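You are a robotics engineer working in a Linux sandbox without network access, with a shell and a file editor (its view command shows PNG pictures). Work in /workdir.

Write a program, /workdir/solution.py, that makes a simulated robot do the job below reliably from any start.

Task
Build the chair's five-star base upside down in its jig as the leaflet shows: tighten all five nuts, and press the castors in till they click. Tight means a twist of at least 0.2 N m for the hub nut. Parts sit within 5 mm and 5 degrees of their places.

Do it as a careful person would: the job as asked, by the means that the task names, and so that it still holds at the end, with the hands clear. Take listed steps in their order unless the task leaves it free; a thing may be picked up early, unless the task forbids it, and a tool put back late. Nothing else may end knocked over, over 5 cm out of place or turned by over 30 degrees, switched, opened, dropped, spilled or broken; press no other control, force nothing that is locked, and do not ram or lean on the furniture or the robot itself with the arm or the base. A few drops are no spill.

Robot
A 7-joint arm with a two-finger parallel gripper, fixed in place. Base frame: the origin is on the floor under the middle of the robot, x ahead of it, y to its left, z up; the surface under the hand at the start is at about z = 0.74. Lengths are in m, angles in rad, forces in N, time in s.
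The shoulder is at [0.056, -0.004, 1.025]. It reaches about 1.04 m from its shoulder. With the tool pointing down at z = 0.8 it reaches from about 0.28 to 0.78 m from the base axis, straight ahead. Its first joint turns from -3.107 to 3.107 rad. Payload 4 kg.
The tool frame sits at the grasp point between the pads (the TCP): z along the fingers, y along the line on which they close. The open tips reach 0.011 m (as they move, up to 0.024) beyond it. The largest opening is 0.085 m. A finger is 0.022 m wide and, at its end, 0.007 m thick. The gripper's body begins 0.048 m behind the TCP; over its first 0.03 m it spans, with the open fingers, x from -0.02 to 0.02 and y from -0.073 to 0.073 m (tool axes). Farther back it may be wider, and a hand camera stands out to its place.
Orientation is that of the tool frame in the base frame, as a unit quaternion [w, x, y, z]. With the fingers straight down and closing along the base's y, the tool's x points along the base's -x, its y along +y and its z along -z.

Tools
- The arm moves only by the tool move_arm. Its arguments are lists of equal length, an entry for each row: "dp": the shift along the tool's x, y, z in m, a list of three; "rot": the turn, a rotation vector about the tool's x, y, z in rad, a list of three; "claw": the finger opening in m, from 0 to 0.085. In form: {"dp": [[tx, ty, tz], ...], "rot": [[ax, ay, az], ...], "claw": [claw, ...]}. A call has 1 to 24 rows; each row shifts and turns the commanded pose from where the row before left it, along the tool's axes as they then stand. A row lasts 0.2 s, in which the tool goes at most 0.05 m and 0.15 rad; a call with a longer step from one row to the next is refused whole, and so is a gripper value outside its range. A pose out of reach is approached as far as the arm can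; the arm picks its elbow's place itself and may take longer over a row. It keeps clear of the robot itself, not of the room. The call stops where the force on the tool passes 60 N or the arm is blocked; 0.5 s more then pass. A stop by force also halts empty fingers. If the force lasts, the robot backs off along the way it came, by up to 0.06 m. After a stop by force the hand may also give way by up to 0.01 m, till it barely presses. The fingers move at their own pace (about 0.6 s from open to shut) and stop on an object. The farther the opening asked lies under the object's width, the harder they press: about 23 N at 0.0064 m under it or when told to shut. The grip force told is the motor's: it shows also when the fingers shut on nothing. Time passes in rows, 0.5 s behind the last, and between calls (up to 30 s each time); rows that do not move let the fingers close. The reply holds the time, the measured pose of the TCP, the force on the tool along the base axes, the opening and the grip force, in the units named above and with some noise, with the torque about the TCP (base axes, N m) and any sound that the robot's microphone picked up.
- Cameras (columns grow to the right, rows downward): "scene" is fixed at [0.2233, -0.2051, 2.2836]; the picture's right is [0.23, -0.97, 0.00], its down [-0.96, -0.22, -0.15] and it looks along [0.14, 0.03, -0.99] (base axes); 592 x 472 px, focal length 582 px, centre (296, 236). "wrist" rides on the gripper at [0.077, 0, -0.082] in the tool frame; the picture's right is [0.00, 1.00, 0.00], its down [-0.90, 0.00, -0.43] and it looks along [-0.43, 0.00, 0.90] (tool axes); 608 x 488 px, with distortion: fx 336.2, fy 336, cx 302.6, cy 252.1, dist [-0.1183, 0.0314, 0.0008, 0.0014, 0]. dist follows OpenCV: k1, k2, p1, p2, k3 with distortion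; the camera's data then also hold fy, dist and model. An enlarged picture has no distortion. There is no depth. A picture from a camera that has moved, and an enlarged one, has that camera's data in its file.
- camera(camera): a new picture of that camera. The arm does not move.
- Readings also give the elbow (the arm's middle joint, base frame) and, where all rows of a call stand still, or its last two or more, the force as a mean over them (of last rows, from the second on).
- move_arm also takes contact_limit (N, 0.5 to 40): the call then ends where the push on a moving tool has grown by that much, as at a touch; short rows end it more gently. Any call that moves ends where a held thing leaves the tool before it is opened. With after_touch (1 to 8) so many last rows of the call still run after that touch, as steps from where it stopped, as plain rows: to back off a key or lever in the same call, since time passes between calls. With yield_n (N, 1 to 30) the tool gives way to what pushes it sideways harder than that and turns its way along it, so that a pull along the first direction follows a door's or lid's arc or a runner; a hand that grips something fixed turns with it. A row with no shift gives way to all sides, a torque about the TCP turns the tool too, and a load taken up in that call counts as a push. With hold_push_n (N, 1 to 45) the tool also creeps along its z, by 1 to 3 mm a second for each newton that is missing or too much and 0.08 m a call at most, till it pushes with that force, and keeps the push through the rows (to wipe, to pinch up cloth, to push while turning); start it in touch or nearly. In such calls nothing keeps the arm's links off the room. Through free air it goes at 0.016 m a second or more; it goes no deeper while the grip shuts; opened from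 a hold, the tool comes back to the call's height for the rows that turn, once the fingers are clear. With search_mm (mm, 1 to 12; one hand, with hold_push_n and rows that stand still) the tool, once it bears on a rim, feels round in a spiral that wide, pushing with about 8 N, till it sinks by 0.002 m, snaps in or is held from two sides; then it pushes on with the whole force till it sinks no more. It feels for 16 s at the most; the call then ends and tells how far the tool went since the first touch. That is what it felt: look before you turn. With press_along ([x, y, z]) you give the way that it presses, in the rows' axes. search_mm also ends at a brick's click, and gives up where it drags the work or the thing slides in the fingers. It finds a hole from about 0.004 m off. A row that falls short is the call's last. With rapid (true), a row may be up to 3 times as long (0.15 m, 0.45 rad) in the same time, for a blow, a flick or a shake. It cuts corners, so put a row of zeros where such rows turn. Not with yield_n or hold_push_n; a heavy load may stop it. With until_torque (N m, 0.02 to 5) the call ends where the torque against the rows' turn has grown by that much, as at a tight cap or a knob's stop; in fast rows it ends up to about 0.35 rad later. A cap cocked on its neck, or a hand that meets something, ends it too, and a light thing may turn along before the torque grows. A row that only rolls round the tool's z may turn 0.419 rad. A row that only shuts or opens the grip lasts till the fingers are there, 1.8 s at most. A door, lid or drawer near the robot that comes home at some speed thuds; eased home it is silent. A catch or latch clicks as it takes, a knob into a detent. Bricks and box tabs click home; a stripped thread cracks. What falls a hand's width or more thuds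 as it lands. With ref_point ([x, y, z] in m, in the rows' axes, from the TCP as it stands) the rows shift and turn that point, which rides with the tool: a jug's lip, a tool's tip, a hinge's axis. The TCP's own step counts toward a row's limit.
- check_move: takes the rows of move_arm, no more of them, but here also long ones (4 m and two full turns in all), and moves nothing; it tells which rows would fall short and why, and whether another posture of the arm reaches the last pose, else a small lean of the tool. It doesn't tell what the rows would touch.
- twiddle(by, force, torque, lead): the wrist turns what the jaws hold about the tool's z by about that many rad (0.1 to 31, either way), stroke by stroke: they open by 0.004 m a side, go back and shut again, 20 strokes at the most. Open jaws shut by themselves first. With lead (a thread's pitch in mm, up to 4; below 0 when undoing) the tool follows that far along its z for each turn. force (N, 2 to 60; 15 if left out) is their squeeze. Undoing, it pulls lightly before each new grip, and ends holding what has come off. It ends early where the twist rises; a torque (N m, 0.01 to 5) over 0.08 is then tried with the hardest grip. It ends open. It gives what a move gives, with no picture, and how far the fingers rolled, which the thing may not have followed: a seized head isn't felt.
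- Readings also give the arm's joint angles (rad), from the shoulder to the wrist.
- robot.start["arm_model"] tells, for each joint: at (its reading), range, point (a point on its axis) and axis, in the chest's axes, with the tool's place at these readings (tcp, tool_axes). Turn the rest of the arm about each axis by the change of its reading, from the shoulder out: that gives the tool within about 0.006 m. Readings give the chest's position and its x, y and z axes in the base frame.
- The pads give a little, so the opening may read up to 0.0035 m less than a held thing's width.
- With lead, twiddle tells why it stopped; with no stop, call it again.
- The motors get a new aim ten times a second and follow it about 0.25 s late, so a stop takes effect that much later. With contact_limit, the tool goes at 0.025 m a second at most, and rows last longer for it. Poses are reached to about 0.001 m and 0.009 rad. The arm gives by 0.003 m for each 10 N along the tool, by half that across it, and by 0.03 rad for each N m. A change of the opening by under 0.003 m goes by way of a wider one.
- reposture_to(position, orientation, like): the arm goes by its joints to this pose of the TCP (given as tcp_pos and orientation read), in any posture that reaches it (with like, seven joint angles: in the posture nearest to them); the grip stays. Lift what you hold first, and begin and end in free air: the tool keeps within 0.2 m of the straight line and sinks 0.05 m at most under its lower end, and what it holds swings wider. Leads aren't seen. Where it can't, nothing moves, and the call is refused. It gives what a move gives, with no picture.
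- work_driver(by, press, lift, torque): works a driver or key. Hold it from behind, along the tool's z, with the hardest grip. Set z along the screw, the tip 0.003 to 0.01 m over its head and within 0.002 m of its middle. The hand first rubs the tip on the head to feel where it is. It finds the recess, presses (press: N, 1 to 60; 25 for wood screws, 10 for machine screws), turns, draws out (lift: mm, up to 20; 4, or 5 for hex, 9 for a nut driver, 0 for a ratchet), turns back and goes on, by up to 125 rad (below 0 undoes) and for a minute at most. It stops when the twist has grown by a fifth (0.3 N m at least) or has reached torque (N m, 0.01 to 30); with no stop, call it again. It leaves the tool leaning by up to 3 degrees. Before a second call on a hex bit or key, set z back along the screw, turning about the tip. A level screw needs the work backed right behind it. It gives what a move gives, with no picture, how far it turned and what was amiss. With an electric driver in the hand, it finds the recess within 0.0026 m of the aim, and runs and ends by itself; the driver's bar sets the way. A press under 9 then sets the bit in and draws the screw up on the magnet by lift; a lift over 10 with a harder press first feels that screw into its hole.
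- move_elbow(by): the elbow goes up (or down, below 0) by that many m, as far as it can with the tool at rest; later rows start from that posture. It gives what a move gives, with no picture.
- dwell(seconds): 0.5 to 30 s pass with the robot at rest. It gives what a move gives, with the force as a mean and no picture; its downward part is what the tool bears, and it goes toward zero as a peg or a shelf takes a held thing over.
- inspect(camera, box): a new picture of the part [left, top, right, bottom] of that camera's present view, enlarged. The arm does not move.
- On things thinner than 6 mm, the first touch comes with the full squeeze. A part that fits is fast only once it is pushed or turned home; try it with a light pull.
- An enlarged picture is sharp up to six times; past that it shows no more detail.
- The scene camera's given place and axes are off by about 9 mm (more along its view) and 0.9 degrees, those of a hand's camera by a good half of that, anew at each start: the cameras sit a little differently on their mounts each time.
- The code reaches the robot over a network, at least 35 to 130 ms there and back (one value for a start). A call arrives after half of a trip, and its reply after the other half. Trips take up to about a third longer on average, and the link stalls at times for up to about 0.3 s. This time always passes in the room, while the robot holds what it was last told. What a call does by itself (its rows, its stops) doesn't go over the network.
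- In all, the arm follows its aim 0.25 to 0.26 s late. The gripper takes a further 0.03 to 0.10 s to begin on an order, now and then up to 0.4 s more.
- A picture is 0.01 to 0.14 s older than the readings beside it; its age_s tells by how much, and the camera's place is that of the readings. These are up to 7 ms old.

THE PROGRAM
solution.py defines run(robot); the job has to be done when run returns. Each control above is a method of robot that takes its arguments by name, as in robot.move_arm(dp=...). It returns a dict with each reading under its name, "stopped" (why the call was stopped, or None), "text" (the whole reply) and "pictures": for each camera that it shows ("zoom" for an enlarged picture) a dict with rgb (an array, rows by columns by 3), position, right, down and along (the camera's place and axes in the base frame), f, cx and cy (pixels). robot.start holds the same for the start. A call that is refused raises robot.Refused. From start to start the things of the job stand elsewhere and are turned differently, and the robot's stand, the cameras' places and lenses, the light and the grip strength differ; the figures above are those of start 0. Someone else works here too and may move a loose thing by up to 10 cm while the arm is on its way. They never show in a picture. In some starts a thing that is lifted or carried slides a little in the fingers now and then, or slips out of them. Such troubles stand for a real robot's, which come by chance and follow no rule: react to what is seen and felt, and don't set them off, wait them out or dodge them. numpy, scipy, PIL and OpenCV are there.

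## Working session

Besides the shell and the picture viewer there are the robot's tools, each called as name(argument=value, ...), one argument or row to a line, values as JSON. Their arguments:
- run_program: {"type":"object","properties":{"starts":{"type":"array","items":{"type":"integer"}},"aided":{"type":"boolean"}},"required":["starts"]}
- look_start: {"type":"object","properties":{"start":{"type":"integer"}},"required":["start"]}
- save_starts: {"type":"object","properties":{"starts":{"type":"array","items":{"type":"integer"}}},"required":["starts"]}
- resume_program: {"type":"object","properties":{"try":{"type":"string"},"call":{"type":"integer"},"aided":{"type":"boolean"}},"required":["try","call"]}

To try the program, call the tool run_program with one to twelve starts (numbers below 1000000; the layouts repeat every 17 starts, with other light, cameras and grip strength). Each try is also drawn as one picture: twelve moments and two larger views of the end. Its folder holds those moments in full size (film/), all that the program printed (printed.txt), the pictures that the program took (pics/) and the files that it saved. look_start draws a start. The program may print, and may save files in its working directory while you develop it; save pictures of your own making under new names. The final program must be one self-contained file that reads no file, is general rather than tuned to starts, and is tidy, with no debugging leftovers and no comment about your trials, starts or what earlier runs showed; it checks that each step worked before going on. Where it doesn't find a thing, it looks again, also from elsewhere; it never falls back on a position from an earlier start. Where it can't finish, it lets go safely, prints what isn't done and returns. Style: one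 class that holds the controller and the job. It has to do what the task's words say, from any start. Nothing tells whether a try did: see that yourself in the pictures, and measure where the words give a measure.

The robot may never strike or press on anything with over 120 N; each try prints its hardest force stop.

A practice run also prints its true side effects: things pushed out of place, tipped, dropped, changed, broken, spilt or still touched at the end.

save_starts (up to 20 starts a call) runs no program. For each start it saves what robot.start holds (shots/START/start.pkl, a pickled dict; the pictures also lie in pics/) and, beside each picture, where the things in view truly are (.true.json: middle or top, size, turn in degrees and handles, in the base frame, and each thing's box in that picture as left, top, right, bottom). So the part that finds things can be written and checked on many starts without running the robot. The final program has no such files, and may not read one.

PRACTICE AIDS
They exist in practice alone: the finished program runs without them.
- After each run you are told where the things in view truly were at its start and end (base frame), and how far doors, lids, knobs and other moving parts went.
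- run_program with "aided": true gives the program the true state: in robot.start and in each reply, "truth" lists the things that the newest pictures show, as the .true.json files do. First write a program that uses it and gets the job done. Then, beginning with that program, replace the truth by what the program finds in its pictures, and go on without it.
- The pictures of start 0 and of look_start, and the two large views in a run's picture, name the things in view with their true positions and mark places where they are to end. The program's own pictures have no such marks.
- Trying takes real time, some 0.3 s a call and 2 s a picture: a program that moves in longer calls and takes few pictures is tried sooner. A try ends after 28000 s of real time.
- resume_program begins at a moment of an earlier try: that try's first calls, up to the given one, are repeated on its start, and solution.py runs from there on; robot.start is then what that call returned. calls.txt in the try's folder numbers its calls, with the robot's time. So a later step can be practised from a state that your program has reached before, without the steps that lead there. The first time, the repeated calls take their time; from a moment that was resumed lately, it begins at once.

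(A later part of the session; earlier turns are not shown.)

```bash
cd /workdir && cat src/e_find.py
```

```text
    # Finding

    def viewpoint(self, point, distance, heading, lean):
        """Tool pose from which the point shows at that distance, in the middle of the picture above the fingers."""
        attitude = hand_pose((0, 0, 0), heading, lean)
        return pose(point - placed(attitude @ self.camera_in_tool, distance * np.array([0, -0.24, 0.97]))) @ attitude

    def look_at(self, point, distance, turn=0.0, lean=0.2):
        """A view of the point, turned so far from its bearing; the hand leans in or out as the arm needs."""
        bearing = polar(point)[0]
        wanted = self.viewpoint(point, distance, bearing + turn, lean)
        swings = sorted(np.linspace(-0.7, 0.7, 15), key=abs)
        tools = [pose(point, swing * spin(bearing)[:3, 1]) @ pose(-point) @ wanted for swing in swings]
        tool = next((tool for tool in tools if in_reach(tool)), wanted)
        self.travel(raised(tool, max(0.0, self.safe_heights(tool[None])[0] - tool[2, 3])))
        return self.picture()

    def survey(self):
        """Views of the whole work place, from other places each time."""
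        shift, turn = ((0.0, -1.57), (-0.15, 1.57), (0.2, -1.2))[self.surveys % 3]
        self.surveys += 1
        bearings = np.linspace(-1.05, 0.95, 5) + shift
        if polar(self.tool[:3, 3])[0] > 0:
            bearings = bearings[::-1]
        return [self.look_at(around(bearing, 0.54, self.table), 0.49, turn) for bearing in bearings]

    @staticmethod
    def tints(view):
        """Red and blue against green, which shadows and exposure leave alone."""
        logs = np.log(cv2.GaussianBlur(view.image, (0, 0), 1.0) + 8)
        return logs[..., ::2] - logs[..., 1:2]

    def region(self, view, *clouds):
        """Mask of the pixels that these convex clouds of points cover, with a small margin."""
        mask = np.zeros(view.image.shape[:2], np.uint8)
        for cloud in clouds:
            points = placed(inv(self.eye(view)), cloud)
            points = points[points[:, 2] > 0.01]
            if len(points):
                cv2.fillConvexPoly(mask, cv2.convexHull(self.pixels(view, points).round().astype(np.int32)), 1)
        return cv2.dilate(mask, np.ones((5, 5), np.uint8)) > 0

    def silhouette(self, view, model, frame):
        return self.region(view, *(placed(frame, body.edges[:, 0]) for body in model.bodies))

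    def evidence(self, view, colour):
        """Where a view shows the colour with no known thing to account for it, and where it shows another colour."""
        red, blue = np.moveaxis(self.tints(view) - self.table_tint, 2, 0)
        table = (abs(red) < 0.13) & (abs(blue) < 0.05)
        shows = {"table": table, "any": ~table,
                 "grey": (red > 0.14) & (red < 0.5) & (blue > -0.12) | (blue > 0.25),
                 "wood": (red > 0.2) & (red - blue < 0.75) & (blue < -0.11),
                 "orange": red - blue > 0.75}[colour]
        free = ~self.silhouette(view, view.hand, view.tool)
        unknown = shows & free
        if colour == "grey":
            corners = self.desk.points[self.desk.vertices]
            unknown &= self.region(view, prism(np.vstack(np.linspace(corners, np.roll(corners, 1, 0))), self.table))
        for thing in self.things():
            if thing.sure and (colour == thing.kind.colour or "any" in (colour, thing.kind.colour)):
                unknown &= ~self.silhouette(view, thing.kind.model, thing.frame)
        return unknown.astype(np.float32), (free & ~shows).astype(np.float32)

    def chart(self, views, colour, level):
        """Map of the work place at a height over the table: its cells, and how much of each shows the colour."""
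        grid = np.stack(np.meshgrid(*(np.arange(*ends, CELL) for ends in AREA.T), self.table + level, indexing="ij"), -1)
        found, seen = np.zeros((2,) + grid.shape[:2], np.float32)
        for view in views:
            spots = self.project(view, grid[:, :, 0]).astype(np.float32)
            free = ~self.silhouette(view, view.hand, view.tool)
            found += cv2.remap(self.evidence(view, colour)[0], spots, None, cv2.INTER_LINEAR)
            seen += cv2.remap(free.astype(np.float32), spots, None, cv2.INTER_LINEAR)
        return grid[:, :, 0], found / np.maximum(seen, 0.5)

    def inland(self, points):
        """How far points lie within the edge of the work table."""
        return -(points[..., :2] @ self.desk.equations[:, :2].T + self.desk.equations[:, 2]).max(-1)

    def peaks(self, grid, score, least):
        """Cells on the work table at which a map has a peak of at least that height, the highest first."""
        score = score + self.chance.uniform(0, 1e-4, score.shape)
        cells = map(tuple, np.argwhere((score > least) & (score == ndimage.maximum_filter(score, 11))))
        return sorted((cell for cell in cells if self.inland(grid[cell]) > 0), key=lambda cell: -score[cell])

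    @staticmethod
    def footprint(kind, frame):
        """The thing seen from above, as a square of cells about the frame's parent origin."""
        half = int(kind.size / CELL) + 6
        mask = np.zeros((2 * half + 1,) * 2, np.uint8)
        for body in kind.model.bodies:
            cells = (placed(frame, body.corners)[:, 1::-1] / CELL + half) * 16
            cv2.fillConvexPoly(mask, cv2.convexHull(cells.round().astype(np.int32)), 1, shift=4)
        return mask

    def outlines_found(self, kind, views):
        """Upright poses at which the kind's outline is filled with its colour and has little of it round about."""
        grid, colour = self.chart(views, kind.colour, kind.level)
        centred, turn = pose(-kind.middle * (1, 1, 0)), 2 * np.pi / kind.fold / kind.turns
        angles = np.linspace(0, turn, int(turn * kind.size / 0.008) + 1, endpoint=False)
        best, which = np.zeros(colour.shape, np.float32), np.zeros(colour.shape)
        for angle in angles:
            mask = self.footprint(kind, spin(angle) @ centred)
            rim = cv2.dilate(mask, np.ones((7, 7), np.uint8)) - mask
            score = cv2.filter2D(colour, -1, mask / mask.sum() - rim / rim.sum(), borderType=cv2.BORDER_CONSTANT)
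            which[score > best] = angle
            best = np.maximum(best, score)
        return [pose((*grid[cell][:2], self.table), which[cell] * UP) @ centred
                for cell in self.peaks(grid, best, 0.3)[:2 * kind.count + 3]]

    def recognise(self, kind, guess, views, spread):
        """Pose and support of a thing that lies as guessed but for a small shift and turn on the table."""
        return self.measure(kind.model, guess, views, (spread, spread, 0, 0, 0, kind.twist),
                            pose(placed(guess, kind.middle)))

    def spot(self, kind, views, spread=0.01):
        """The things of a kind that lie upright on the table in these views."""
        fits, found = [], []
        for guess in self.outlines_found(kind, views):
            centre = pose(placed(guess, kind.middle))
            fits += [self.recognise(kind, centre @ turn @ inv(centre) @ guess, views, spread) for turn in spins(kind.turns)]
        for frame, support in sorted(fits, key=lambda fit: -fit[1]):
            if support > kind.support and all(gap(other.kind.model, placed(inv(other.frame) @ frame, kind.skin)) > -0.003
                                              for other in found + self.loose):
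                found.append(thing_of(kind, frame))
        return found[:kind.count]

    def take_stock(self):
        """Finds the fixtures and the parts; of each kind the farthest is to be taken first."""
        views = self.find_jig()
        self.fixed.append(thing_of(self.fittings, self.fixed[0].frame))
        self.fixed += self.spot(self.leaflet, views, 0.03)
        for more in range(3):
            racks = self.spot(self.rack, self.survey() if more else views, 0.012)
            if racks:
                self.fixed += racks
                views.append(self.look_at(middle_of(racks[0]), 0.35, -1.57, 0.0))
                break
        self.loose += [thing_of(self.castor, thing.frame @ RACKED) for thing in self.spot(self.racked, views)]
        for kind in self.kinds[:-1]:
            self.loose += self.spot(kind, views)
        self.loose.sort(key=lambda thing: -polar(middle_of(thing))[1])

    def find_jig(self):
        """Finds the table and the jig. Returns the views of the work place."""
        self.set_claw(OPEN)
        for _ in range(3):
            views = self.survey()
            tints = np.vstack([self.tints(view)[20:280:4, 150:450:4].reshape(-1, 2) for view in views[1:-1]])
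            counts, *bins = np.histogram2d(*tints.T, bins=50, range=[(-1, 1)] * 2)
            common = np.unravel_index(ndimage.gaussian_filter(counts, 1).argmax(), counts.shape)
            common = np.array([bins[0][common[0]], bins[1][common[1]]]) + 0.02
            self.table_tint = np.median(tints[norm(tints - common, axis=1) < 0.1], axis=0)
            grid, colour = self.chart(views, "table", 0.0)
            patches = ndimage.label(ndimage.binary_opening(colour > 0.3, iterations=2))[0]
            self.desk = ConvexHull(grid[patches == np.argmax(np.bincount(patches.ravel())[1:]) + 1, :2])
            guesses = self.outlines_found(self.jig, views)
            if guesses and self.calibrate(guesses[0], views):
                return views
        raise RuntimeError("the jig was not found")

    def calibrate(self, frame, views):
        """Measures the jig and, from views of it all round, how the camera really sits on the hand."""
        stations = [(0.34, 0.0, 0.4), (0.2, -2.4, 0.0), (0.17, -1.2, 0.3), (0.3, 0.6, -0.25), (0.17, 1.6, 0.0),
                    (0.26, 2.6, 0.1)]
        close = [self.look_at(placed(frame, (0, 0, 0.012)), *station) for station in stations]
        spread = np.array([0.012, 0.012, 0.004, 0.03] + [0.008] * 3 + [0.015] * 3)
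        for these, scale in ((views, 1.0), (views + close[:1], 0.7), (close, 0.7), (close, 0.4), (close, 0.3)):
            def change(values):
                return frame @ pose(values[:3], values[3] * UP), self.correction @ pose(values[4:7], values[7:])

            values, support = self.align(self.jig.model, these, change, spread * scale)
            frame, self.correction = change(values)
        if support < 0.45:
            self.correction = np.eye(4)
            return False
        self.table, self.fixed = frame[2, 3], [thing_of(self.jig, frame)]
        return True

    # Finding again what has fallen or been moved

    def strangers(self, kind, views, near):
        """Places where the kind's colour shows with no known thing to account for it, the likeliest first."""
        grid, colour = self.chart(views, kind.colour, kind.level)
        colour = ndimage.grey_opening(colour, 2) * (self.inland(grid) > 0.003)
        blur = 0.4 * kind.size / CELL
        full = ndimage.gaussian_filter(self.footprint(kind, pose(-kind.middle)).astype(float), blur).max()
        share = ndimage.gaussian_filter(colour, blur) / full
        cells = self.peaks(grid, share, 0.15)
        return [grid[cell] for cell in sorted(cells, key=lambda cell: norm(grid[cell] - near) - min(share[cell], 0.6))]

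    def shapes_found(self, kind, views, point, sway):
        """Poses near the point, resting on what is there, in which the thing fills what shows of its colour.

        Many poses climb at random, tilting in steps of the sway; the best few of each attitude are returned.
        """
        count, cloud = 240, self.chance.permutation(kind.skin)[:150] - kind.middle
        ground = self.relief([thing for thing in self.things() if thing.sure], 0.0)
        clues = []
        for view in views:
            found, other = self.evidence(view, kind.colour)
            near = self.region(view, point + prism(circle(kind.size + 0.04), -0.03, 0.07))
            marks = self.chance.permutation(np.argwhere(ndimage.grey_opening(found * near, 3)))[:30, ::-1]
            reach = 0.2 * kind.size * view.focal[0] / norm(point - self.eye(view)[:3, 3])
            clues.append((view, cv2.GaussianBlur(found - other, (0, 0), reach / 5), marks, reach))

        def rate(turns, spots):
            points = cloud @ np.swapaxes(turns.as_matrix(), 1, 2) + spots[:, None]
            drops = (points[..., 2] - height_at(ground, points)).min(1)[:, None] * UP
            score = -3 * (spots - drops)[:, 2] - 20 * np.maximum(0.0, norm((spots - point)[:, :2], axis=1) - 0.05)
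            for view, picture, marks, reach in clues:
                pixels = self.project(view, points - drops[:, None]).astype(np.float32)
                score += cv2.remap(picture, pixels, None, cv2.INTER_LINEAR).mean(1) / len(views)
                misses = np.square(pixels[:, :60, None] - marks.astype(np.float32)).sum(3).min(1)
                score += (1 / (1 + misses / reach ** 2)).sum(1) / 30 / len(views)
            return score, spots - drops

        turns = Rotation.from_rotvec(self.chance.uniform(0, 2 * np.pi, (count, 1)) * UP) * Rotation.from_rotvec(
            [kind.attitudes[k % len(kind.attitudes)][0] for k in range(count)])
        scores, spots = rate(turns, point + self.chance.uniform(-0.03, 0.03, (count, 3)))
        for scale in np.geomspace(1.0, 0.06, 60):
            twists = scale * self.chance.normal(0, (sway, sway, 0.5), (count, 3)) * self.chance.random((count, 1))
            tried = Rotation.from_rotvec(twists) * turns
            gains, moved = rate(tried, spots + scale * self.chance.normal(0, 0.012, (count, 3)))
            better = gains > scores
            turns[better], spots[better], scores[better] = tried[better], moved[better], gains[better]
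        groups = [[] for _ in kind.attitudes]
        for k in np.argsort(-scores):
            frame = pose(spots[k], turns[k].as_rotvec()) @ pose(-kind.middle)
            group = groups[attitude_of(kind, frame)]
            if len(group) < 3 and all(misfit(kind, frame, other) > 0.25 * kind.size for other in group):
                group.append(frame)
        return [frame for group in groups for frame in group]

    def identify(self, kind, views, point, hints=()):
        """The pose, in any attitude, that these views bear out best for a thing near the point, and its support."""
        arms = np.sqrt(np.square(kind.skin - kind.middle) @ (1 - np.eye(3))).max(0)
        anyhow = np.r_[[0.008] * 3, np.minimum(0.008 / arms, 0.3)]
        level = np.array([0.01, 0.01, 0, 0, 0, min(0.012 / kind.size, 0.3)])
        cover = [thing for thing in self.things() if thing.sure and thing.kind is not self.jig]

        def fit(guess, spread):
            about = guess @ pose(kind.middle) if spread.all() else pose(placed(guess, kind.middle))
            frame, support = self.measure(kind.model, guess, views, spread, about, cover)
            length = sum(len(self.outline(kind.model, frame, view, cover)) for view in views)
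            sunk = max(0.0, self.table - 0.0007 - placed(frame, kind.model.corners)[:, 2].min())
            return SimpleNamespace(frame=frame, support=support, merit=length * (support - 0.3 - 100 * sunk))

        fits = [fit(guess, level) for guess in self.shapes_found(kind, views, point, 0.0)]
        fits += [fit(guess, anyhow) for guess in [*hints, *self.shapes_found(kind, views, point, 0.25)]]
        for count, scale in ((6, 1.0), (3, 0.4)):
            fits = sorted(fits, key=lambda one: -one.merit)[:count]
            fits = [max(one, fit(one.frame, anyhow * scale), key=lambda one: one.merit) for one in fits]
        if getattr(self,'dbg',0): print([(attitude_of(kind,o.frame),round(float(o.support),2),round(o.merit)) for o in fits])#DBG
        best = max(fits, key=lambda one: one.merit)
        return best.frame, best.support

    def locate(self, kind, point, hints):
        """Looks closely, from four sides, for a thing near the point. Returns it, or None."""
        for _ in range(2):
            stations = [(1.57, -0.3), (0.0, -0.2), (0.0, 0.65), (-1.57, -0.3)][::1 if self.joints[6] > 0 else -1]
            views = [self.look_at(point, 0.19 + 1.2 * kind.size, turn, lean) for turn, lean in stations]
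            frame, support = self.identify(kind, views, point, hints)
            self.note("locate", kind, frame, pose(point), support)
            thing = thing_of(kind, frame)
            if support < 0.8 * kind.support or self.inland(middle_of(thing)) < 0:
                return None
            if support > kind.support and norm(middle_of(thing) - point) < 0.05:
                return thing
            point, hints = middle_of(thing), [frame]
        return None

    def leads(self, kind, last):
        """Places at which to look closely for a missing thing: round where it was last, then anywhere."""
        near = self.tool[:3, 3] if last is None else middle_of(last)
        if last:
            below = np.r_[near[:2], self.table + kind.level]
            turns = (1.57, -1.57)[::1 if self.joints[6] > 0 else -1]
            yield from self.strangers(kind, [self.look_at(below, 0.4, turn, 0.0) for turn in turns], near)[:2]
            yield np.r_[near[:2], height_at(self.relief(self.built, 0.01), near) + kind.level]
        for _ in range(2):
            yield from self.strangers(kind, self.survey(), near)[:2]

    def seek(self, kind, last):
        """Finds a missing thing, given what was last known of it, if anything, and puts it first in line."""
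        self.set_claw(OPEN)
        hints = [seat for _, seat in self.open_seats(kind)] + ([last.frame] if last else [])
        for point in self.leads(kind, last):
            thing = self.locate(kind, point, [hint for hint in hints if norm(placed(hint, kind.middle) - point) < 0.07])
            if thing:
                self.forget(last)
                self.take_in(thing)
                return
        self.forget(last)
        raise RuntimeError(f"a missing {kind.name} was not found")
```

```bash
cd /workdir && cat src/f_hand.py
```

```text
    # Planning grasps

    def site(self, thing):
        """What the hand must keep off as it moves this thing, and the points of the hand that might touch."""
        kind, others = thing.kind, self.things(but=thing)
        fingers = finger_solids(kind.opening, fingertip(kind.width))
        site = SimpleNamespace(tight=self.relief(others, 0.0), roomy=self.relief(others, 0.003),
                               open=skin(fingers, 0.004), shut=skin(finger_solids(kind.width + 0.004), 0.004))
        site.whole = np.vstack([site.open, self.hand_body])
        site.outline = site.whole[ConvexHull(site.whole).vertices]
        return site

    def crowding(self, site, tool):
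        """Cost of how near the hand comes to other things, there and as it draws back; infinite where it touches one."""
        if headroom(site.tight, tool, site.open) < 0.001 or headroom(site.roomy, tool, self.hand_body) < 0.002:
            return np.inf
        if headroom(site.tight, tool, site.shut) < 0.0 or headroom(site.roomy, tool @ BACK, site.whole) < 0.002:
            return np.inf
        return 0.0 if headroom(site.roomy, tool, site.open) > 0.001 else 0.3

    def lowest(self, site, tools):
        """Height over the table of the hand's lowest point, for an array of tool poses."""
        return (tools[:, 2, :3] @ site.outline.T).min(1) + tools[:, 2, 3] - self.table

    def grasps(self, thing, site):
        """Ways to take a thing, easiest first; its grip is what it has once it has squared up to the pads."""
        kind, ways = thing.kind, []
        styles = np.array(list(product(np.linspace(-1.2, 1.2, 41), (1.0, 0.7, 0.35), (0.0, 0.005, -0.005))))
        local = np.array([hand_pose((0, 0, 0), 0.0, lean) @ pose((shift, 0, bite * kind.bite - fingertip(kind.width)))
                          for lean, bite, shift in styles])
        slight = 0.25 * (1 - styles[:, 1]) + 60 * abs(styles[:, 2])
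        for (point, line, cost), sign in product(kind.holds, (1, -1)):
            across = sign * thing.frame[:3, :3] @ line
            if abs(across[2]) > 0.6:
                continue
            heading, slope = np.arctan2(-across[0], across[1]), np.arcsin(across[2])
            square = pose(placed(thing.frame, point), heading * UP) @ pose(turn=(slope, 0, 0))
            grips = inv(square @ local) @ thing.frame
            for side in np.unique(np.linspace(-1, 1, 9) * kind.side):
                tools = square @ pose(turn=(side, 0, 0)) @ local
                costs = cost + strain(tools) + slight + side ** 2 + self.chance.uniform(0, self.daring, len(tools))
                ways += [SimpleNamespace(cost=costs[k], tool=tools[k], grip=grips[k], pinch=point)
                         for k in np.nonzero(np.isfinite(costs) & (self.lowest(site, tools) > 0.0022))[0]]
        return sorted(ways, key=lambda way: way.cost)

    @staticmethod
    def fumbling(thing, site, way):
        """Cost of how near the hand comes to the thing itself before it grips; infinite where it would push it."""
        model, into = thing.kind.model, inv(way.grip)
        near = inv(thing.frame) @ way.tool
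        least = min(gap(model, placed(into @ pose(back * BACK[:3, 3]) @ inv(into) @ near, site.whole)) for back in (0, 0.5))
        if least < 0.0005 or gap(model, placed(into, site.shut)) < 0.0:
            return np.inf
        return (100 * max(0.0, 0.003 - least)) ** 2

    def landing(self, grip, site, goals, limit):
        """Cost and number of the easiest goal for a thing in this grip, and how far over it the hand must let go."""
        tools = goals.frames @ inv(grip)
        level = np.nonzero(abs(tools[:, 2, 1]) < 0.12)[0]
        tools = tools[level]
        lifts = np.maximum(0.0, 0.0022 - self.lowest(site, tools))
        tools[:, 2, 3] += lifts
        costs = np.where(lifts < 0.012, goals.costs[level] + strain(tools) + 30 * lifts, np.inf)
        best = limit, None, 0.0
        for k in np.argsort(costs)[:8]:
            if costs[k] < best[0]:
                best = min(best, (costs[k] + self.crowding(site, tools[k]), level[k], lifts[k]), key=lambda one: one[0])
        return best

    def plan(self, thing, site, goals):
        """The easiest grasp that leaves room for the hand where the thing lies and at one of the goals, or None."""
        kind, best, chosen, tried = thing.kind, np.inf, None, set()
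        for way in self.grasps(thing, site) if len(goals.frames) else []:
            if way.cost + goals.costs.min() >= best:
                break
            if way.grip.tobytes() in tried or goals.aimed and placed(way.grip, kind.pins[0])[0] < kind.front:
                continue
            cost = way.cost + self.crowding(site, way.tool)
            if cost < best:
                more, k, lift = self.landing(way.grip, site, goals, best - cost)
                if k is None:
                    tried.add(way.grip.tobytes())
                elif (cost := cost + more + self.fumbling(thing, site, way)) < best:
                    best, chosen = cost, way
                    way.thing, way.place, way.goal = thing, goals.places[k], raised(goals.frames[k], lift)
        return chosen

    @staticmethod
    def goals_of(entries, aimed):
        """Goals from their seat numbers, poses and costs. For an aimed move the camera has to see the thing's pins."""
        places, frames, costs = zip(*entries) if entries else ((), (), ())
        return SimpleNamespace(places=places, frames=np.array(frames), costs=np.array(costs), aimed=aimed)

    def rests(self, thing, site, attitudes):
        """Goals on the roomiest parts of the table for a thing in these attitudes, or tilted so as to fall into them."""
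        kind, entries = thing.kind, []
        room = ndimage.distance_transform_edt(site.tight < self.table + 0.001) * FINE
        spots = np.array([around(bearing, distance, self.table)
                          for bearing, distance in product(np.arange(-1.3, 1.3, 0.04), np.arange(0.34, 0.68, 0.02))])
        merits = np.minimum(np.minimum(height_at(room, spots), self.inland(spots)), kind.size + 0.06)
        merits -= 0.06 * norm(spots - middle_of(thing), axis=1)
        for _ in range(4):
            spot, merit = spots[merits.argmax()], merits.max()
            merits[norm(spots - spot, axis=1) < 0.08] = -1.0
            for number in attitudes:
                turn, slack = kind.attitudes[number]
                tips = np.unique(slack * np.vstack([np.eye(3)[:2], -np.eye(3)[:2], np.zeros(3)]), axis=0)
                for tip, heading in product(tips, spins(12)):
                    frame = pose(spot) @ heading @ pose(turn=tip) @ pose(turn=turn) @ pose(-kind.middle)
                    frame = raised(frame, self.table - placed(frame, kind.model.corners)[:, 2].min())
                    points = placed(frame, kind.skin)
                    if min(height_at(room, points).min(), self.inland(points).min()) > 0.015:
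                        entries += [(None, frame @ same, 0.5 * number + 0.3 * norm(tip) + 5 * (0.2 - merit))
                                    for same in spins(kind.fold)]
        return self.goals_of(entries, aimed=False)

    def onward(self, thing, site):
        """A plan that brings a thing to a seat, else a castor into a socket any way round, else into a handier attitude."""
        kind, seats = thing.kind, self.open_seats(thing.kind)
        if thing.place is not None:
            return self.plan(thing, site, self.goals_of([(thing.place, dict(seats)[thing.place], 0.0)], aimed=False))
        if kind is self.nut and tilt(thing.frame) > 0.5:
            seats = []
        plan = self.plan(thing, site, self.goals_of(
            [(place, seat @ turn, 0.5 * k) for k, (place, seat) in enumerate(seats) for turn in spins(kind.fold)], True))
        if not plan and kind is self.castor:
            plan = self.plan(thing, site, self.goals_of(
                [(place, seat @ turn, 0.0) for (place, seat), turn in product(seats, spins(16))
                 if polar(seat[:3, 3])[1] < 0.68], aimed=True))
        return plan or self.plan(thing, site, self.rests(thing, site, range(attitude_of(kind, thing.frame))))

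    def next_move(self, thing):
        """A plan that takes a thing onward, or else to a place on the table from which one does; or None."""
        site = self.site(thing)
        plan = self.onward(thing, site)
        if plan or thing.place is not None:
            return plan
        goals = self.rests(thing, site, [attitude_of(thing.kind, thing.frame)])
        for _ in range(6):
            plan = self.plan(thing, site, goals)
            if not plan or self.onward(thing_of(thing.kind, plan.goal), site):
                break
            turned = norm((goals.frames - plan.goal)[:, :3, :3], axis=(1, 2))
            goals.costs += np.maximum(0.0, 1.2 - turned) * 2
        return plan

    # Handling

    def approach(self, plan):
        """Goes in front of the thing and measures it from close by. Tells whether the plan still holds."""
        thing, kind = plan.thing, plan.thing.kind
        self.set_claw(kind.opening)
        self.travel(self.backed_off(plan, 0.075))
        frame, support = self.recognise(kind, thing.frame, [self.picture()], 0.008)
        self.note("pick", kind, frame, thing.frame, support)
        if support < 0.85 * kind.support:
            self.forget(thing)
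            self.loose.insert(0, thing_of(kind, thing.frame, sure=False))
            raise RuntimeError(f"the {kind.name} is no longer where it was seen")
        before, plan.tool, thing.frame = plan.tool, frame @ inv(thing.frame) @ plan.tool, frame
        return norm((plan.tool - before)[:3, 3]) < 0.003 and norm(rotation(inv(before) @ plan.tool)) < 0.15

    @staticmethod
    def backed_off(plan, distance):
        """The grasp's tool pose, drawn back between the faces that the pads will hold."""
        return pose(-distance * (plan.thing.frame @ inv(plan.grip))[:3, 2]) @ plan.tool

    def grasp(self, plan):
        """Takes hold of the thing from just in front of it."""
        thing, kind, tool = plan.thing, plan.thing.kind, plan.tool
        thing.sure = False
        self.straight(self.backed_off(plan, 0.05))
        if self.creep(self.backed_off(plan, 0.001), 4, step=0.03):
            raise RuntimeError(f"the fingers met something on their way to the {kind.name}")
        self.settle(tool)
        self.set_claw(0.0)
        self.follow([], still=2)
        if abs(self.width - kind.width) > 0.005:
            raise RuntimeError(f"the fingers closed to {self.width:.3f} m and not on the {kind.name}")
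        offset = (inv(self.tool) @ tool)[:3, 3] * (1, 0, 1)
        self.held = SimpleNamespace(kind=kind, grip=pose(offset) @ plan.grip, pinch=plan.pinch)
        self.forget(thing)

    def check_grip(self, view):
        """Measures how the held thing sits in the fingers, where it may have slid or swung."""
        held, kind = self.held, self.held.kind
        pivot = view.tool @ pose(placed(held.grip, held.pinch))
        turn = 0.04 if kind.fold == 1 else 0.08
        frame, support = self.measure(kind.model, view.tool @ held.grip, [view],
                                      (0.003, 0.001, 0.0006, 0.01, 0.04, turn), pivot)
        needed = support + 0.1
        for swing, sink in ((0.0, 0.0), (-0.2, 0.0), (0.2, 0.0), (0.0, 0.014)):
            guess = raised(pivot @ pose(turn=(0, swing, 0)) @ inv(pivot) @ view.tool @ held.grip, -sink)
            wide = self.measure(kind.model, guess, [view], (0.012, 0.0015, 0.01, 0.03, 0.13, turn), pivot)
            if wide[1] > needed:
                (frame, support), needed = wide, wide[1]
        self.note("grip", kind, inv(view.tool) @ frame, held.grip, support)
        if support < 0.5 * kind.support:
            raise RuntimeError(f"the {kind.name} can't be made out in the fingers")
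        held.grip = inv(view.tool) @ frame

    def holding(self, frame):
        """Tool pose that brings the held thing to this pose."""
        return frame @ inv(self.held.grip)

    def let_go(self, opening):
        """Opens the fingers and draws them back clear."""
        self.held = None
        self.set_claw(opening)
        self.straight(within_reach(self.tool @ BACK), step=0.015)

    def set_down(self, frame):
        """Lowers the held thing to this pose on the table, or until it bears, and lets go."""
        self.travel(self.holding(raised(frame, 0.03)))
        if not self.creep(self.holding(raised(frame, 0.003)), 3):
            self.settle(self.holding(raised(frame, 0.003)))
            self.creep(self.holding(frame), 3, step=0.001)
        self.let_go(self.part_with().kind.opening)

    def put_down(self):
        """Sets the held thing down wherever there is room for it."""
        thing = self.carried()
        site = self.site(thing)
        goals = self.rests(thing, site, range(len(thing.kind.attitudes)))
        _, k, lift = self.landing(self.held.grip, site, goals, np.inf) if len(goals.frames) else (None, None, 0.0)
        if k is None:
            self.creep(raised(self.tool, self.table - placed(thing.frame, thing.kind.model.corners)[:, 2].min()), 3)
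            self.let_go(self.part_with().kind.opening)
        else:
            self.set_down(raised(goals.frames[k], lift))
```

```bash
cd /workdir && cat src/g_job.py; cat dev/build.py dev/r2.py dev/r5.py dev/sub.py dev/tr.py
```

```text
    # The job

    def mounted(self, kind, place=0):
        return next((thing for thing in self.built if thing.kind is kind and thing.place == place), None)

    def seat(self, kind, place):
        """Where a part belongs, and the thing that it is fitted to. A nut's seat is the start of the thread."""
        jig, hub = self.fixed[0], self.mounted(self.hub)
        if kind is self.hub:
            return raised(jig.frame, 0.012), jig
        if kind is self.plate:
            return raised(hub.frame, 0.04), hub
        if kind is self.castor:
            leg = self.mounted(self.leg, place)
            return leg.frame @ pose((LEG_LENGTH, 0, 0.0165)), leg
        stud = hub.frame @ spin(place * FIFTH) @ pose((STUD_CIRCLE, 0, 0))
        if kind is self.nut:
            return raised(stud, 0.046 + THREAD), hub
        way = placed(jig.frame @ spin(place * FIFTH), (STUD_CIRCLE + LEG_LENGTH, 0, 0)) - stud[:3, 3]
        return pose(stud[:3, 3] + 0.008 * UP, np.arctan2(way[1], way[0]) * UP), hub

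    def open_seats(self, kind):
        """Numbers and poses of the seats still to be filled: crosswise for the nuts, else the farthest first."""
        seats = [(place, self.seat(kind, place)[0]) for place in (0, 2, 4, 1, 3)[:kind.count]
                 if not self.mounted(kind, place)]
        return seats if kind is self.nut else sorted(seats, key=lambda entry: -polar(entry[1][:3, 3])[1])

    def is_home(self, kind, frame, seat):
        """Whether a part at this pose sits down in its seat."""
        seat = matched(kind, raised(seat, -THREAD * (kind is self.nut)), frame)
        rise = placed(frame - seat, kind.model.corners)[:, 2].max()
        turned = 0.0 if kind is self.nut else norm(rotation(inv(seat) @ frame))
        return norm(placed(frame - seat, kind.middle)) < 0.004 and rise < 0.0035 and turned < 0.07

    def count_as_built(self, kind, frame, place):
        seat = raised(self.seat(kind, place)[0], -THREAD * (kind is self.nut))
        self.built.append(thing_of(kind, pose((*frame[:2, 3], seat[2, 3]), yaw(matched(kind, frame, seat)) * UP), place))

    def take_in(self, thing):
        """Counts in a part that was found again. On its seat, a nut or castor still has to be made fast."""
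        kind = thing.kind
        for place, seat in self.open_seats(kind):
            if kind in (self.nut, self.castor):
                if norm((thing.frame - seat)[:3, 3] * (1, 1, 0.4)) < 0.005 and tilt(thing.frame) < 0.2:
                    thing.place = place
            elif self.is_home(kind, thing.frame, seat):
                self.count_as_built(kind, thing.frame, place)
                return
        self.loose.insert(0, thing)

    def refresh(self, base, views, cover=()):
        """Measures again a mounted thing that has some play in its seat."""
        if base.kind is not self.jig:
            frame, support = self.measure(base.kind.model, base.frame, views, (0.002, 0.002, 0, 0, 0, 0.015),
                                          pose(middle_of(base)), [*(one for one in self.built if one is not base), *cover])
            self.note("base", base.kind, frame, base.frame, support)
            if support > 0.6 * base.kind.support:
                base.frame = frame

    def fetch(self, kind):
        """Takes hold of the first part of this kind that the hand can do something with. Returns the plan."""
        for _ in range(4):
            plan = next(filter(None, (self.next_move(thing) for thing in self.loose if thing.kind is kind)), None)
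            if plan is None:
                break
            if self.approach(plan):
                self.grasp(plan)
                return plan
        for thing in self.loose:
            thing.sure &= thing.kind is not kind
        raise RuntimeError(f"no {kind.name} lies where the hand can take it")

    def skirt_bore(self, seat):
        """Carries a nut round the hub's bore, out of which it could not be fetched, if the way leads across it."""
        centre = self.mounted(self.hub).frame[:3, 3]
        here, there = (np.arctan2(*(frame[:3, 3] - centre)[1::-1]) for frame in (self.tool, seat))
        if abs(wrap(there - here)) > 1.7:
            halfway = centre + 0.11 * spin(here + wrap(there - here) / 2)[:3, 0]
            self.travel(self.holding(pose((halfway - seat[:3, 3]) * (1, 1, 0)) @ raised(seat, 0.025)))

    def lead_in(self, seat):
        """Lowers the held part into the mouth of its close fit in small steps. Tells whether it went in."""
        kind = self.held.kind
        above = self.holding(raised(seat, kind.entry + 0.002))
        self.straight(above, step=0.01)
        self.settle(above, placed(self.held.grip, kind.pins))
        free = self.weigh()
        for depth in np.linspace(-0.0005, 0.0045, 5):
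            self.nudge(self.holding(raised(seat, kind.entry - depth)), still=5)
            self.note("lead", kind, self.tool @ self.held.grip, seat, self.force[2] - free)
            if self.force[2] - free > kind.feel:
                break
        if kind is self.leg:
            self.check_grip(self.picture())
        return self.carried().frame[2, 3] < seat[2, 3] + kind.entry - 0.002

    def insert(self, place, goal):
        """Carries the held part over its seat, turned like the goal, aims by the camera and leads it in.

        Returns the pose at which it is to end.
        """
        kind = self.held.kind
        seat, base = self.seat(kind, place)
        turn = spin(yaw(goal) - yaw(seat))
        if kind is self.nut:
            self.skirt_bore(seat @ turn)
        self.travel(self.holding(raised(seat @ turn, kind.entry + 0.02)))
        site = self.site(self.carried())
        offsets = [(0, 0), (0, 0), (-1, 0), (1, 0), (0, 1), (0, -1), (-1, 1), (1, -1), (1, 1), (-1, -1), (-2, 0), (2, 0)]
        for offset in 0.0012 * np.array(offsets):
            view = self.picture()
            self.check_grip(view)
            self.refresh(base, [view], [self.carried()])
            seat = self.seat(kind, place)[0] @ turn
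            if kind is self.nut:
                seat = seat @ spin(yaw(self.carried().frame) - yaw(seat))
            if not in_reach(self.holding(seat)) or headroom(site.tight, self.holding(seat), self.hand_body) < 0.0:
                break
            if self.lead_in(seat @ pose((*offset, 0))):
                return seat
            self.straight(raised(self.tool, 0.02), step=0.01)
        raise RuntimeError(f"the {kind.name} did not go in")

    def lower(self, seat):
        """Lowers the held part until its seat bears it."""
        if self.creep(self.holding(raised(seat, 0.002)), 5) and self.carried().frame[2, 3] > seat[2, 3] + 0.005:
            raise RuntimeError(f"the {self.held.kind.name} stuck on its way down")
        self.nudge(self.holding(raised(seat, -0.0003)), still=3)
        self.note("low", self.held.kind, self.tool @ self.held.grip, seat, self.force[2])

    def click(self, seat):
        """Presses the held castor down in small steps until it snaps in. If nothing is heard, a light pull tries it."""
        self.heard, free = "", self.weigh(4)
        if self.carried().frame[2, 3] > seat[2, 3] + 0.007:
            self.creep(self.holding(raised(seat, 0.006)), 12, step=0.003)
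        for _ in range(14):
            self.note("click", self.castor, self.tool @ self.held.grip, seat, self.force[2])
            if "snap" in self.heard or "click" in self.heard:
                return
            if self.force[2] - free > 17:
                break
            self.follow([raised(self.tool, -0.0012)], still=2)
        while self.carried().frame[2, 3] < seat[2, 3] + 0.007:
            if self.follow([raised(self.tool, 0.0012)], still=3) or self.force[2] - free < -4:
                self.note("pull", self.castor, self.tool @ self.held.grip, seat, self.force[2])
                self.follow([raised(self.tool, -0.0012)], still=2)
                return
        raise RuntimeError("the castor did not click in")

    def tighten(self, thing):
        """Runs a nut that sits on its stud down the thread, and tightens it."""
        seat, rolled = self.seat(self.nut, thing.place)[0], 0.0
        start = np.clip(thing.frame[2, 3] - seat[2, 3], -THREAD, 0.0)
        above = hand_pose(raised(seat, 0.003 + fingertip(self.nut.width))[:3, 3], polar(seat[:3, 3])[0])
        self.set_claw(self.nut.opening)
        self.travel(raised(above, 0.03))
        thing.sure = False
        while rolled < 50:
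            tool = raised(above, max(start - rolled / (2 * np.pi) * PITCH_MM / 1000, -THREAD))
            tool = hand_pose(tool[:3, 3], yaw(self.tool))
            self.set_claw(self.nut.opening)
            if self.creep(tool, 5, step=0.01):
                raise RuntimeError("the fingers met something beside the nut")
            self.settle(tool)
            reply = self.read(self.robot.twiddle(by=min(31.0, 52 - rolled), lead=PITCH_MM, torque=TORQUE))
            self.claw = self.width
            rolled += max(reply["fingers rolled"], 5.0)
            self.note("twiddle", self.nut, self.tool, seat, (rolled, reply["stopped"]))
            if "torque" in (reply["stopped"] or ""):
                self.let_go(self.nut.opening)
                self.review(thing)
                return
            if reply["stopped"]:
                break
        raise RuntimeError("the nut did not get tight")

    def review(self, thing):
        """Looks at a part from two sides after it was let go, and counts it as built if it is home."""
        kind = thing.kind
        seat, base = self.seat(kind, thing.place)
        guess = raised(thing.frame, seat[2, 3] - thing.frame[2, 3] - THREAD * (kind is self.nut))
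        centre = placed(guess, kind.middle)
        turns = (1.5, -1.5)[::1 if self.joints[6] > 0 else -1]
        self.forget(thing)
        self.built.append(thing)
        try:
            views = [self.look_at((centre + guess[:3, 3]) / 2, 0.17 + kind.size, turn, -0.05) for turn in turns]
            self.refresh(base, views)
        finally:
            self.loose.insert(0, self.built.pop())
        frame, support = self.measure(kind.model, guess, views, (0.004, 0.004, 0.005, 0.06, 0.06, kind.twist),
                                      pose(centre), self.built)
        self.note("review", kind, frame, guess, support)
        if support < 0.7 * kind.support or not self.is_home(kind, frame, self.seat(kind, thing.place)[0]):
            raise RuntimeError(f"the {kind.name} is not home")
        self.forget(thing)
        self.count_as_built(kind, frame, thing.place)

    def advance(self, kind):
        """Takes one part of this kind a step further: into view, into a handier pose, or home."""
        parts = [thing for thing in self.loose if thing.kind is kind]
        doubtful = [thing for thing in parts if not thing.sure]
        if doubtful or not parts:
            self.seek(kind, doubtful[0] if doubtful else None)
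            return
        if kind is self.nut and parts[0].place is not None:
            self.tighten(parts[0])
        else:
            self.mount(self.fetch(kind))

    def mount(self, plan):
        """Carries out a plan with the part in the hand, and lets go of it."""
        kind, seat = plan.thing.kind, plan.goal
        if plan.thing.place is not None:
            self.straight(self.holding(raised(seat, self.carried().frame[2, 3] - seat[2, 3])))
        else:
            self.straight(within_reach(raised(self.tool, 0.03)), step=0.008)
            if plan.place is None:
                self.set_down(plan.goal)
                return
            seat = self.insert(plan.place, plan.goal)
        askew = kind is self.castor and norm(rotation(inv(seat) @ self.seat(kind, plan.place)[0])) > 0.1
        if askew:
            self.creep(self.holding(raised(seat, 0.004)), 3, step=0.003)
        elif kind is self.castor:
            self.click(seat)
        else:
            self.lower(seat)
        thing = self.part_with()
        thing.frame, thing.place = seat, plan.place
        self.let_go(kind.opening)
        if kind is self.nut:
            thing.sure = True
        elif not askew:
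            self.review(thing)

    def free_hand(self, kind):
        """After a failed step: sets down what is held, and takes the fingers clear."""
        if self.held:
            self.put_down()
        elif self.claw != OPEN:
            self.let_go(kind.opening if self.width > 0.005 else self.claw)

    def build(self, kind):
        """Mounts all parts of a kind. Tells whether that was done."""
        stuck = False
        for _ in range(kind.count + 30):
            try:
                if stuck:
                    self.free_hand(kind)
                if not self.open_seats(kind):
                    return True
                stuck = False
                self.advance(kind)
            except RuntimeError as trouble:
                print(f"{kind.name}: {trouble}")
                stuck, self.daring = True, 0.15
        return False

    def work(self):
        self.take_stock()
        for kind in self.kinds:
            if not self.build(kind):
                break
        self.travel(raised(self.tool, 0.1))
import glob
def source(extra=''):
    parts=['a_head','c_class','d_move','b_see','e_find','f_hand','g_job']
    import os
    return ''.join(open(f'src/{p}.py').read() for p in parts if os.path.exists(f'src/{p}.py')).rstrip()+'\n'+extra
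#MAIN
import sys
open('solution.py','w').write(source(''.join('\n\n'+open(f).read() for f in sys.argv[1:])))
import pickle, traceback, builtins, time
_LOG=open('log.txt','w');_B=[None]
def _log(*a):
    r=_B[0].robot if _B[0] else None
    builtins.print(f"{r.t:7.1f} #{r.n}" if r else '',*a,file=_LOG);_LOG.flush()
def print(*a):
    _log('PRINT',*a);builtins.print(f"{_B[0].robot.t:.0f} #{_B[0].robot.n}",*a)
def _things(l): return [(t.kind.name,t.frame.copy(),t.place,t.sure) for t in l]
def _note(self,tag,kind,a,b,val):
    d=inv(b)@a if tag!='grip' else a@inv(b)
    if tag=='grip':
        t=(placed(a,kind.pins[0] if kind.fold==1 else (0,0,0))-placed(b,kind.pins[0] if kind.fold==1 else (0,0,0)))
    else: t=a[:3,3]-b[:3,3]
    more=''
    if tag=='locate':
        m=placed(a,kind.middle);tr=[x for l in self.truths[-4:] for x in l or [] if kind.name in x['name']]
        tr=min(tr,key=lambda x:norm(x['centre']-m)) if tr else {}
        more=f"at {m.round(3)} tilt {np.degrees(tilt(a)):.0f} yaw {np.degrees(yaw(a)):.0f} att {attitude_of(kind,a)} TRUTH {tr.get('centre')} {tr.get('tilt')} {tr.get('yaw')}"
        self.events.append(dict(kind=kind.name,frame=a,point=b[:3,3],pics=(len(self.pics)-4,len(self.pics)),built=_things(self.built),loose=_things(self.loose)))
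    _log(f"{tag:7s} {kind.name:6s} d {np.round(t*1000,1)} r {np.round(rotation(d),3)} {np.round(float(val),2) if not isinstance(val,tuple) else val} w {self.width:.4f} {more}")
    self.log.append(dict(tag=tag,kind=kind.name,a=a,b=b,pic=len(self.pics)-1))
ChairBase.note=_note
class _Count:
    def __init__(s,r): s.r=r;s.n=0;s.t=0;s.Refused=r.Refused;s.start=r.start;s.truth=None;s.drop=None;s.b=None;s.trace=[];s.limit=4500
    def __getattr__(s,k):
        f=getattr(s.r,k)
        def g(**kw):
            s.n+=1;dropped=False
            if k=='move_arm' and s.drop is not None and s.b.held and s.b.carrying:
                n=len(kw['dp'])
                if s.drop<n:
                    m=min(n,s.drop+2)
                    kw=dict(dp=kw['dp'][:m],rot=kw['rot'][:m],claw=[c if i<s.drop else min(.085,s.b.held.kind.width+.012) for i,c in enumerate(kw['claw'][:m])]);s.drop=None;dropped=True
                else: s.drop-=n
            if s.t>s.limit: raise SystemExit('sim time limit')
            r=f(**kw);s.trace.append((s.n,k,r.get('t'),r.get('tcp_pos'),r.get('orientation'),r.get('joint angles'),r.get('force'),r.get('width'),kw if k!='camera' else None,r.get('text') if k=='move_arm' else None));s.t=r.get('t',s.t);s.truth=r.get('truth')
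            if dropped: r=dict(r,stopped='the held thing left the tool (injected)')
            if r.get('heard') or (r.get('stopped') and k!='twiddle'): _log(f"  {k}: heard {r.get('heard')} stopped {r.get('stopped')} F {r.get('force')} at {r.get('tcp_pos')} q {r.get('joint angles')}")
            return r
        return g
def _setup(robot):
    np.set_printoptions(precision=4,suppress=True,linewidth=200)
    b=_B[0]=ChairBase(_Count(robot));b.robot.b=b;b.log=[];b.pics=[];b.truths=[];b.events=[];b.carrying=False;pic=b.picture
    def picture():
        v=pic();b.pics.append((b.tool,b.width,b.robot.n));b.truths.append(b.robot.truth);return v
    b.picture=picture
    stock=b.take_stock
    def take_stock():
        stock();_log('stock',[t.kind.name for t in b.fixed],[sum(t.kind is k for t in b.loose) for k in b.kinds]);b.stock=_things(b.loose)
    b.take_stock=take_stock
    trav=b.travel
    def travel(target):
        b.carrying=True
        try: trav(target)
        finally: b.carrying=False
    b.travel=travel
    grasp=b.grasp
    def grasp_(p):
        k=p.thing.kind;_log(f"PLAN {k.name} at {middle_of(p.thing).round(3)} att {attitude_of(k,p.thing.frame)} cost {p.cost:.2f} place {p.place} pinch {np.round(p.pinch,3)} lean {np.pi-tilt(p.tool):.2f} -> att {attitude_of(k,p.goal)} at {placed(p.goal,k.middle).round(3)} lean {np.pi-tilt(p.goal@inv(p.grip)):.2f}");grasp(p)
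    b.grasp=grasp_
    rep=b.repose
    def repose(*a): e=inv(b.tool)@a[0];_log('REPOSE',np.round(b.joints,2),'want',np.round(joint_angles(a[0]),2),'err',e[:3,3],rotation(e));rep(*a)
    b.repose=repose
    return b
def _save(b):
    pickle.dump(dict(trace=b.robot.trace,log=[p[:2] for p in b.pics],calls=[p[2] for p in b.pics],notes=b.log,cal=b.correction,jig=b.fixed[0].frame if b.fixed else None,fixed=_things(b.fixed),tint=b.table_tint,cam=b.camera_in_tool,desk=b.desk and b.desk.points[b.desk.vertices],truths=b.truths,events=b.events,stock=getattr(b,'stock',None),built=_things(b.built),loose=_things(b.loose)),open('state.pkl','wb'))
def _topple(b,kind,att):
    """puts the first part of a kind into an attitude"""
    thing=[t for t in b.loose if t.kind is kind][0]
    for _ in range(3):
        site=b.site(thing);plan=b.plan(thing,site,b.rests(thing,site,[att]))
        if not plan: print('no topple plan',att);return False
        if b.approach(plan): break
    b.grasp(plan);b.mount(plan);b.seek(kind,b.loose[0]);return True
def _closeups(b,kind):
    m=middle_of(b.loose[0])
    for turn,lean in ((0,.2),(0,.75),(0,-.6)):
        v=b.look_at(m,.15,turn,lean);u=b.project(v,m)
        b.robot.inspect(camera='wrist',box=[int(u[0]-60),int(u[1]-48),int(u[0]+60),int(u[1]+48)])
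def _drops(b,which):
    """which: {kind name: [rows of travel before each drop]}"""
    mount=b.mount
    def mount_(plan):
        l=which.get(plan.thing.kind.name)
        b.robot.drop=l.pop(0) if l else None
        try: mount(plan)
        finally: b.robot.drop=None
    b.mount=mount_
def run(robot):
    b=_setup(robot);n=_start(robot)
    try:
        if n==0: return b.work()
        b.take_stock();b.robot.limit=200
        if n==1:
            b.build(b.hub);b.nut.count=1
            b.seek(b.nut,[t for t in b.loose if t.kind is b.nut][0]);_closeups(b,b.nut)
            for k in range(5):
                a=attitude_of(b.nut,b.loose[0].frame)
                if a==2: break
                _topple(b,b.nut,a+1);_closeups(b,b.nut)
        elif n==2:
            b.build(b.hub);_topple(b,b.leg,1);_topple(b,b.leg,2);_drops(b,{'leg':[None,None,5,None,9,None,13]});b.build(b.leg)
        elif n in(3,4):
            _drops(b,{'hub':[6] if n==3 else [10],'leg':[14,None,8] if n==3 else [None,None,None,11],'clamp plate':[7] if n==3 else [13],'nut':[4,None,None,None,8] if n==3 else [10,None,None,6]})
            b.tighten=lambda t:(b.forget(t),b.count_as_built(t.kind,t.frame,t.place))
            for k in b.kinds[:4]:
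                if not b.build(k): break
        else:
            b.build(b.hub);b.build(b.leg);r=np.random.default_rng(n)
            _drops(b,{'castor':[x for i in range(4) for x in (int(r.integers(2,16)),None,None)]});b.build(b.castor)
        b.travel(raised(b.tool,.1));print('end')
    except SystemExit as e: print(e)
    finally: _save(b)
def sub(f,a,b,c=1):
    f={'a':'src/a_head.py','b':'src/b_see.py','c':'src/c_class.py','d':'src/d_move.py','e':'src/e_find.py','f':'src/f_hand.py','g':'src/g_job.py'}.get(f,f)
    s=open(f).read();assert s.count(a)>=1,(f,a);assert c!=1 or s.count(a)==1,('many',f,a);open(f,'w').write(s.replace(a,b))
def between(f,a,z,b):
    f={'a':'src/a_head.py','b':'src/b_see.py','c':'src/c_class.py','d':'src/d_move.py','e':'src/e_find.py','f':'src/f_hand.py','g':'src/g_job.py'}.get(f,f)
    s=open(f).read();i=s.index(a);j=s.index(z,i+1) if z else len(s);open(f,'w').write(s[:i]+b+s[j:])
import sys,pickle,numpy as np
np.set_printoptions(precision=3,suppress=True,linewidth=200)
st=pickle.load(open(f'runs/{sys.argv[1]}/state.pkl','rb'))
for n,k,t,p,q,j,F,w,kw,text in st['trace']:
    if int(sys.argv[2])<=n<=int(sys.argv[3]) and k!='camera':
        print(n,k[:4],t,np.array(p),np.array(j).round(2),F,w,len(kw.get('dp',[])),np.sum(kw['dp'],0) if 'dp' in kw else '',np.sum(kw['rot'],0) if 'dp' in kw else '', text if len(sys.argv)>4 else '')
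```

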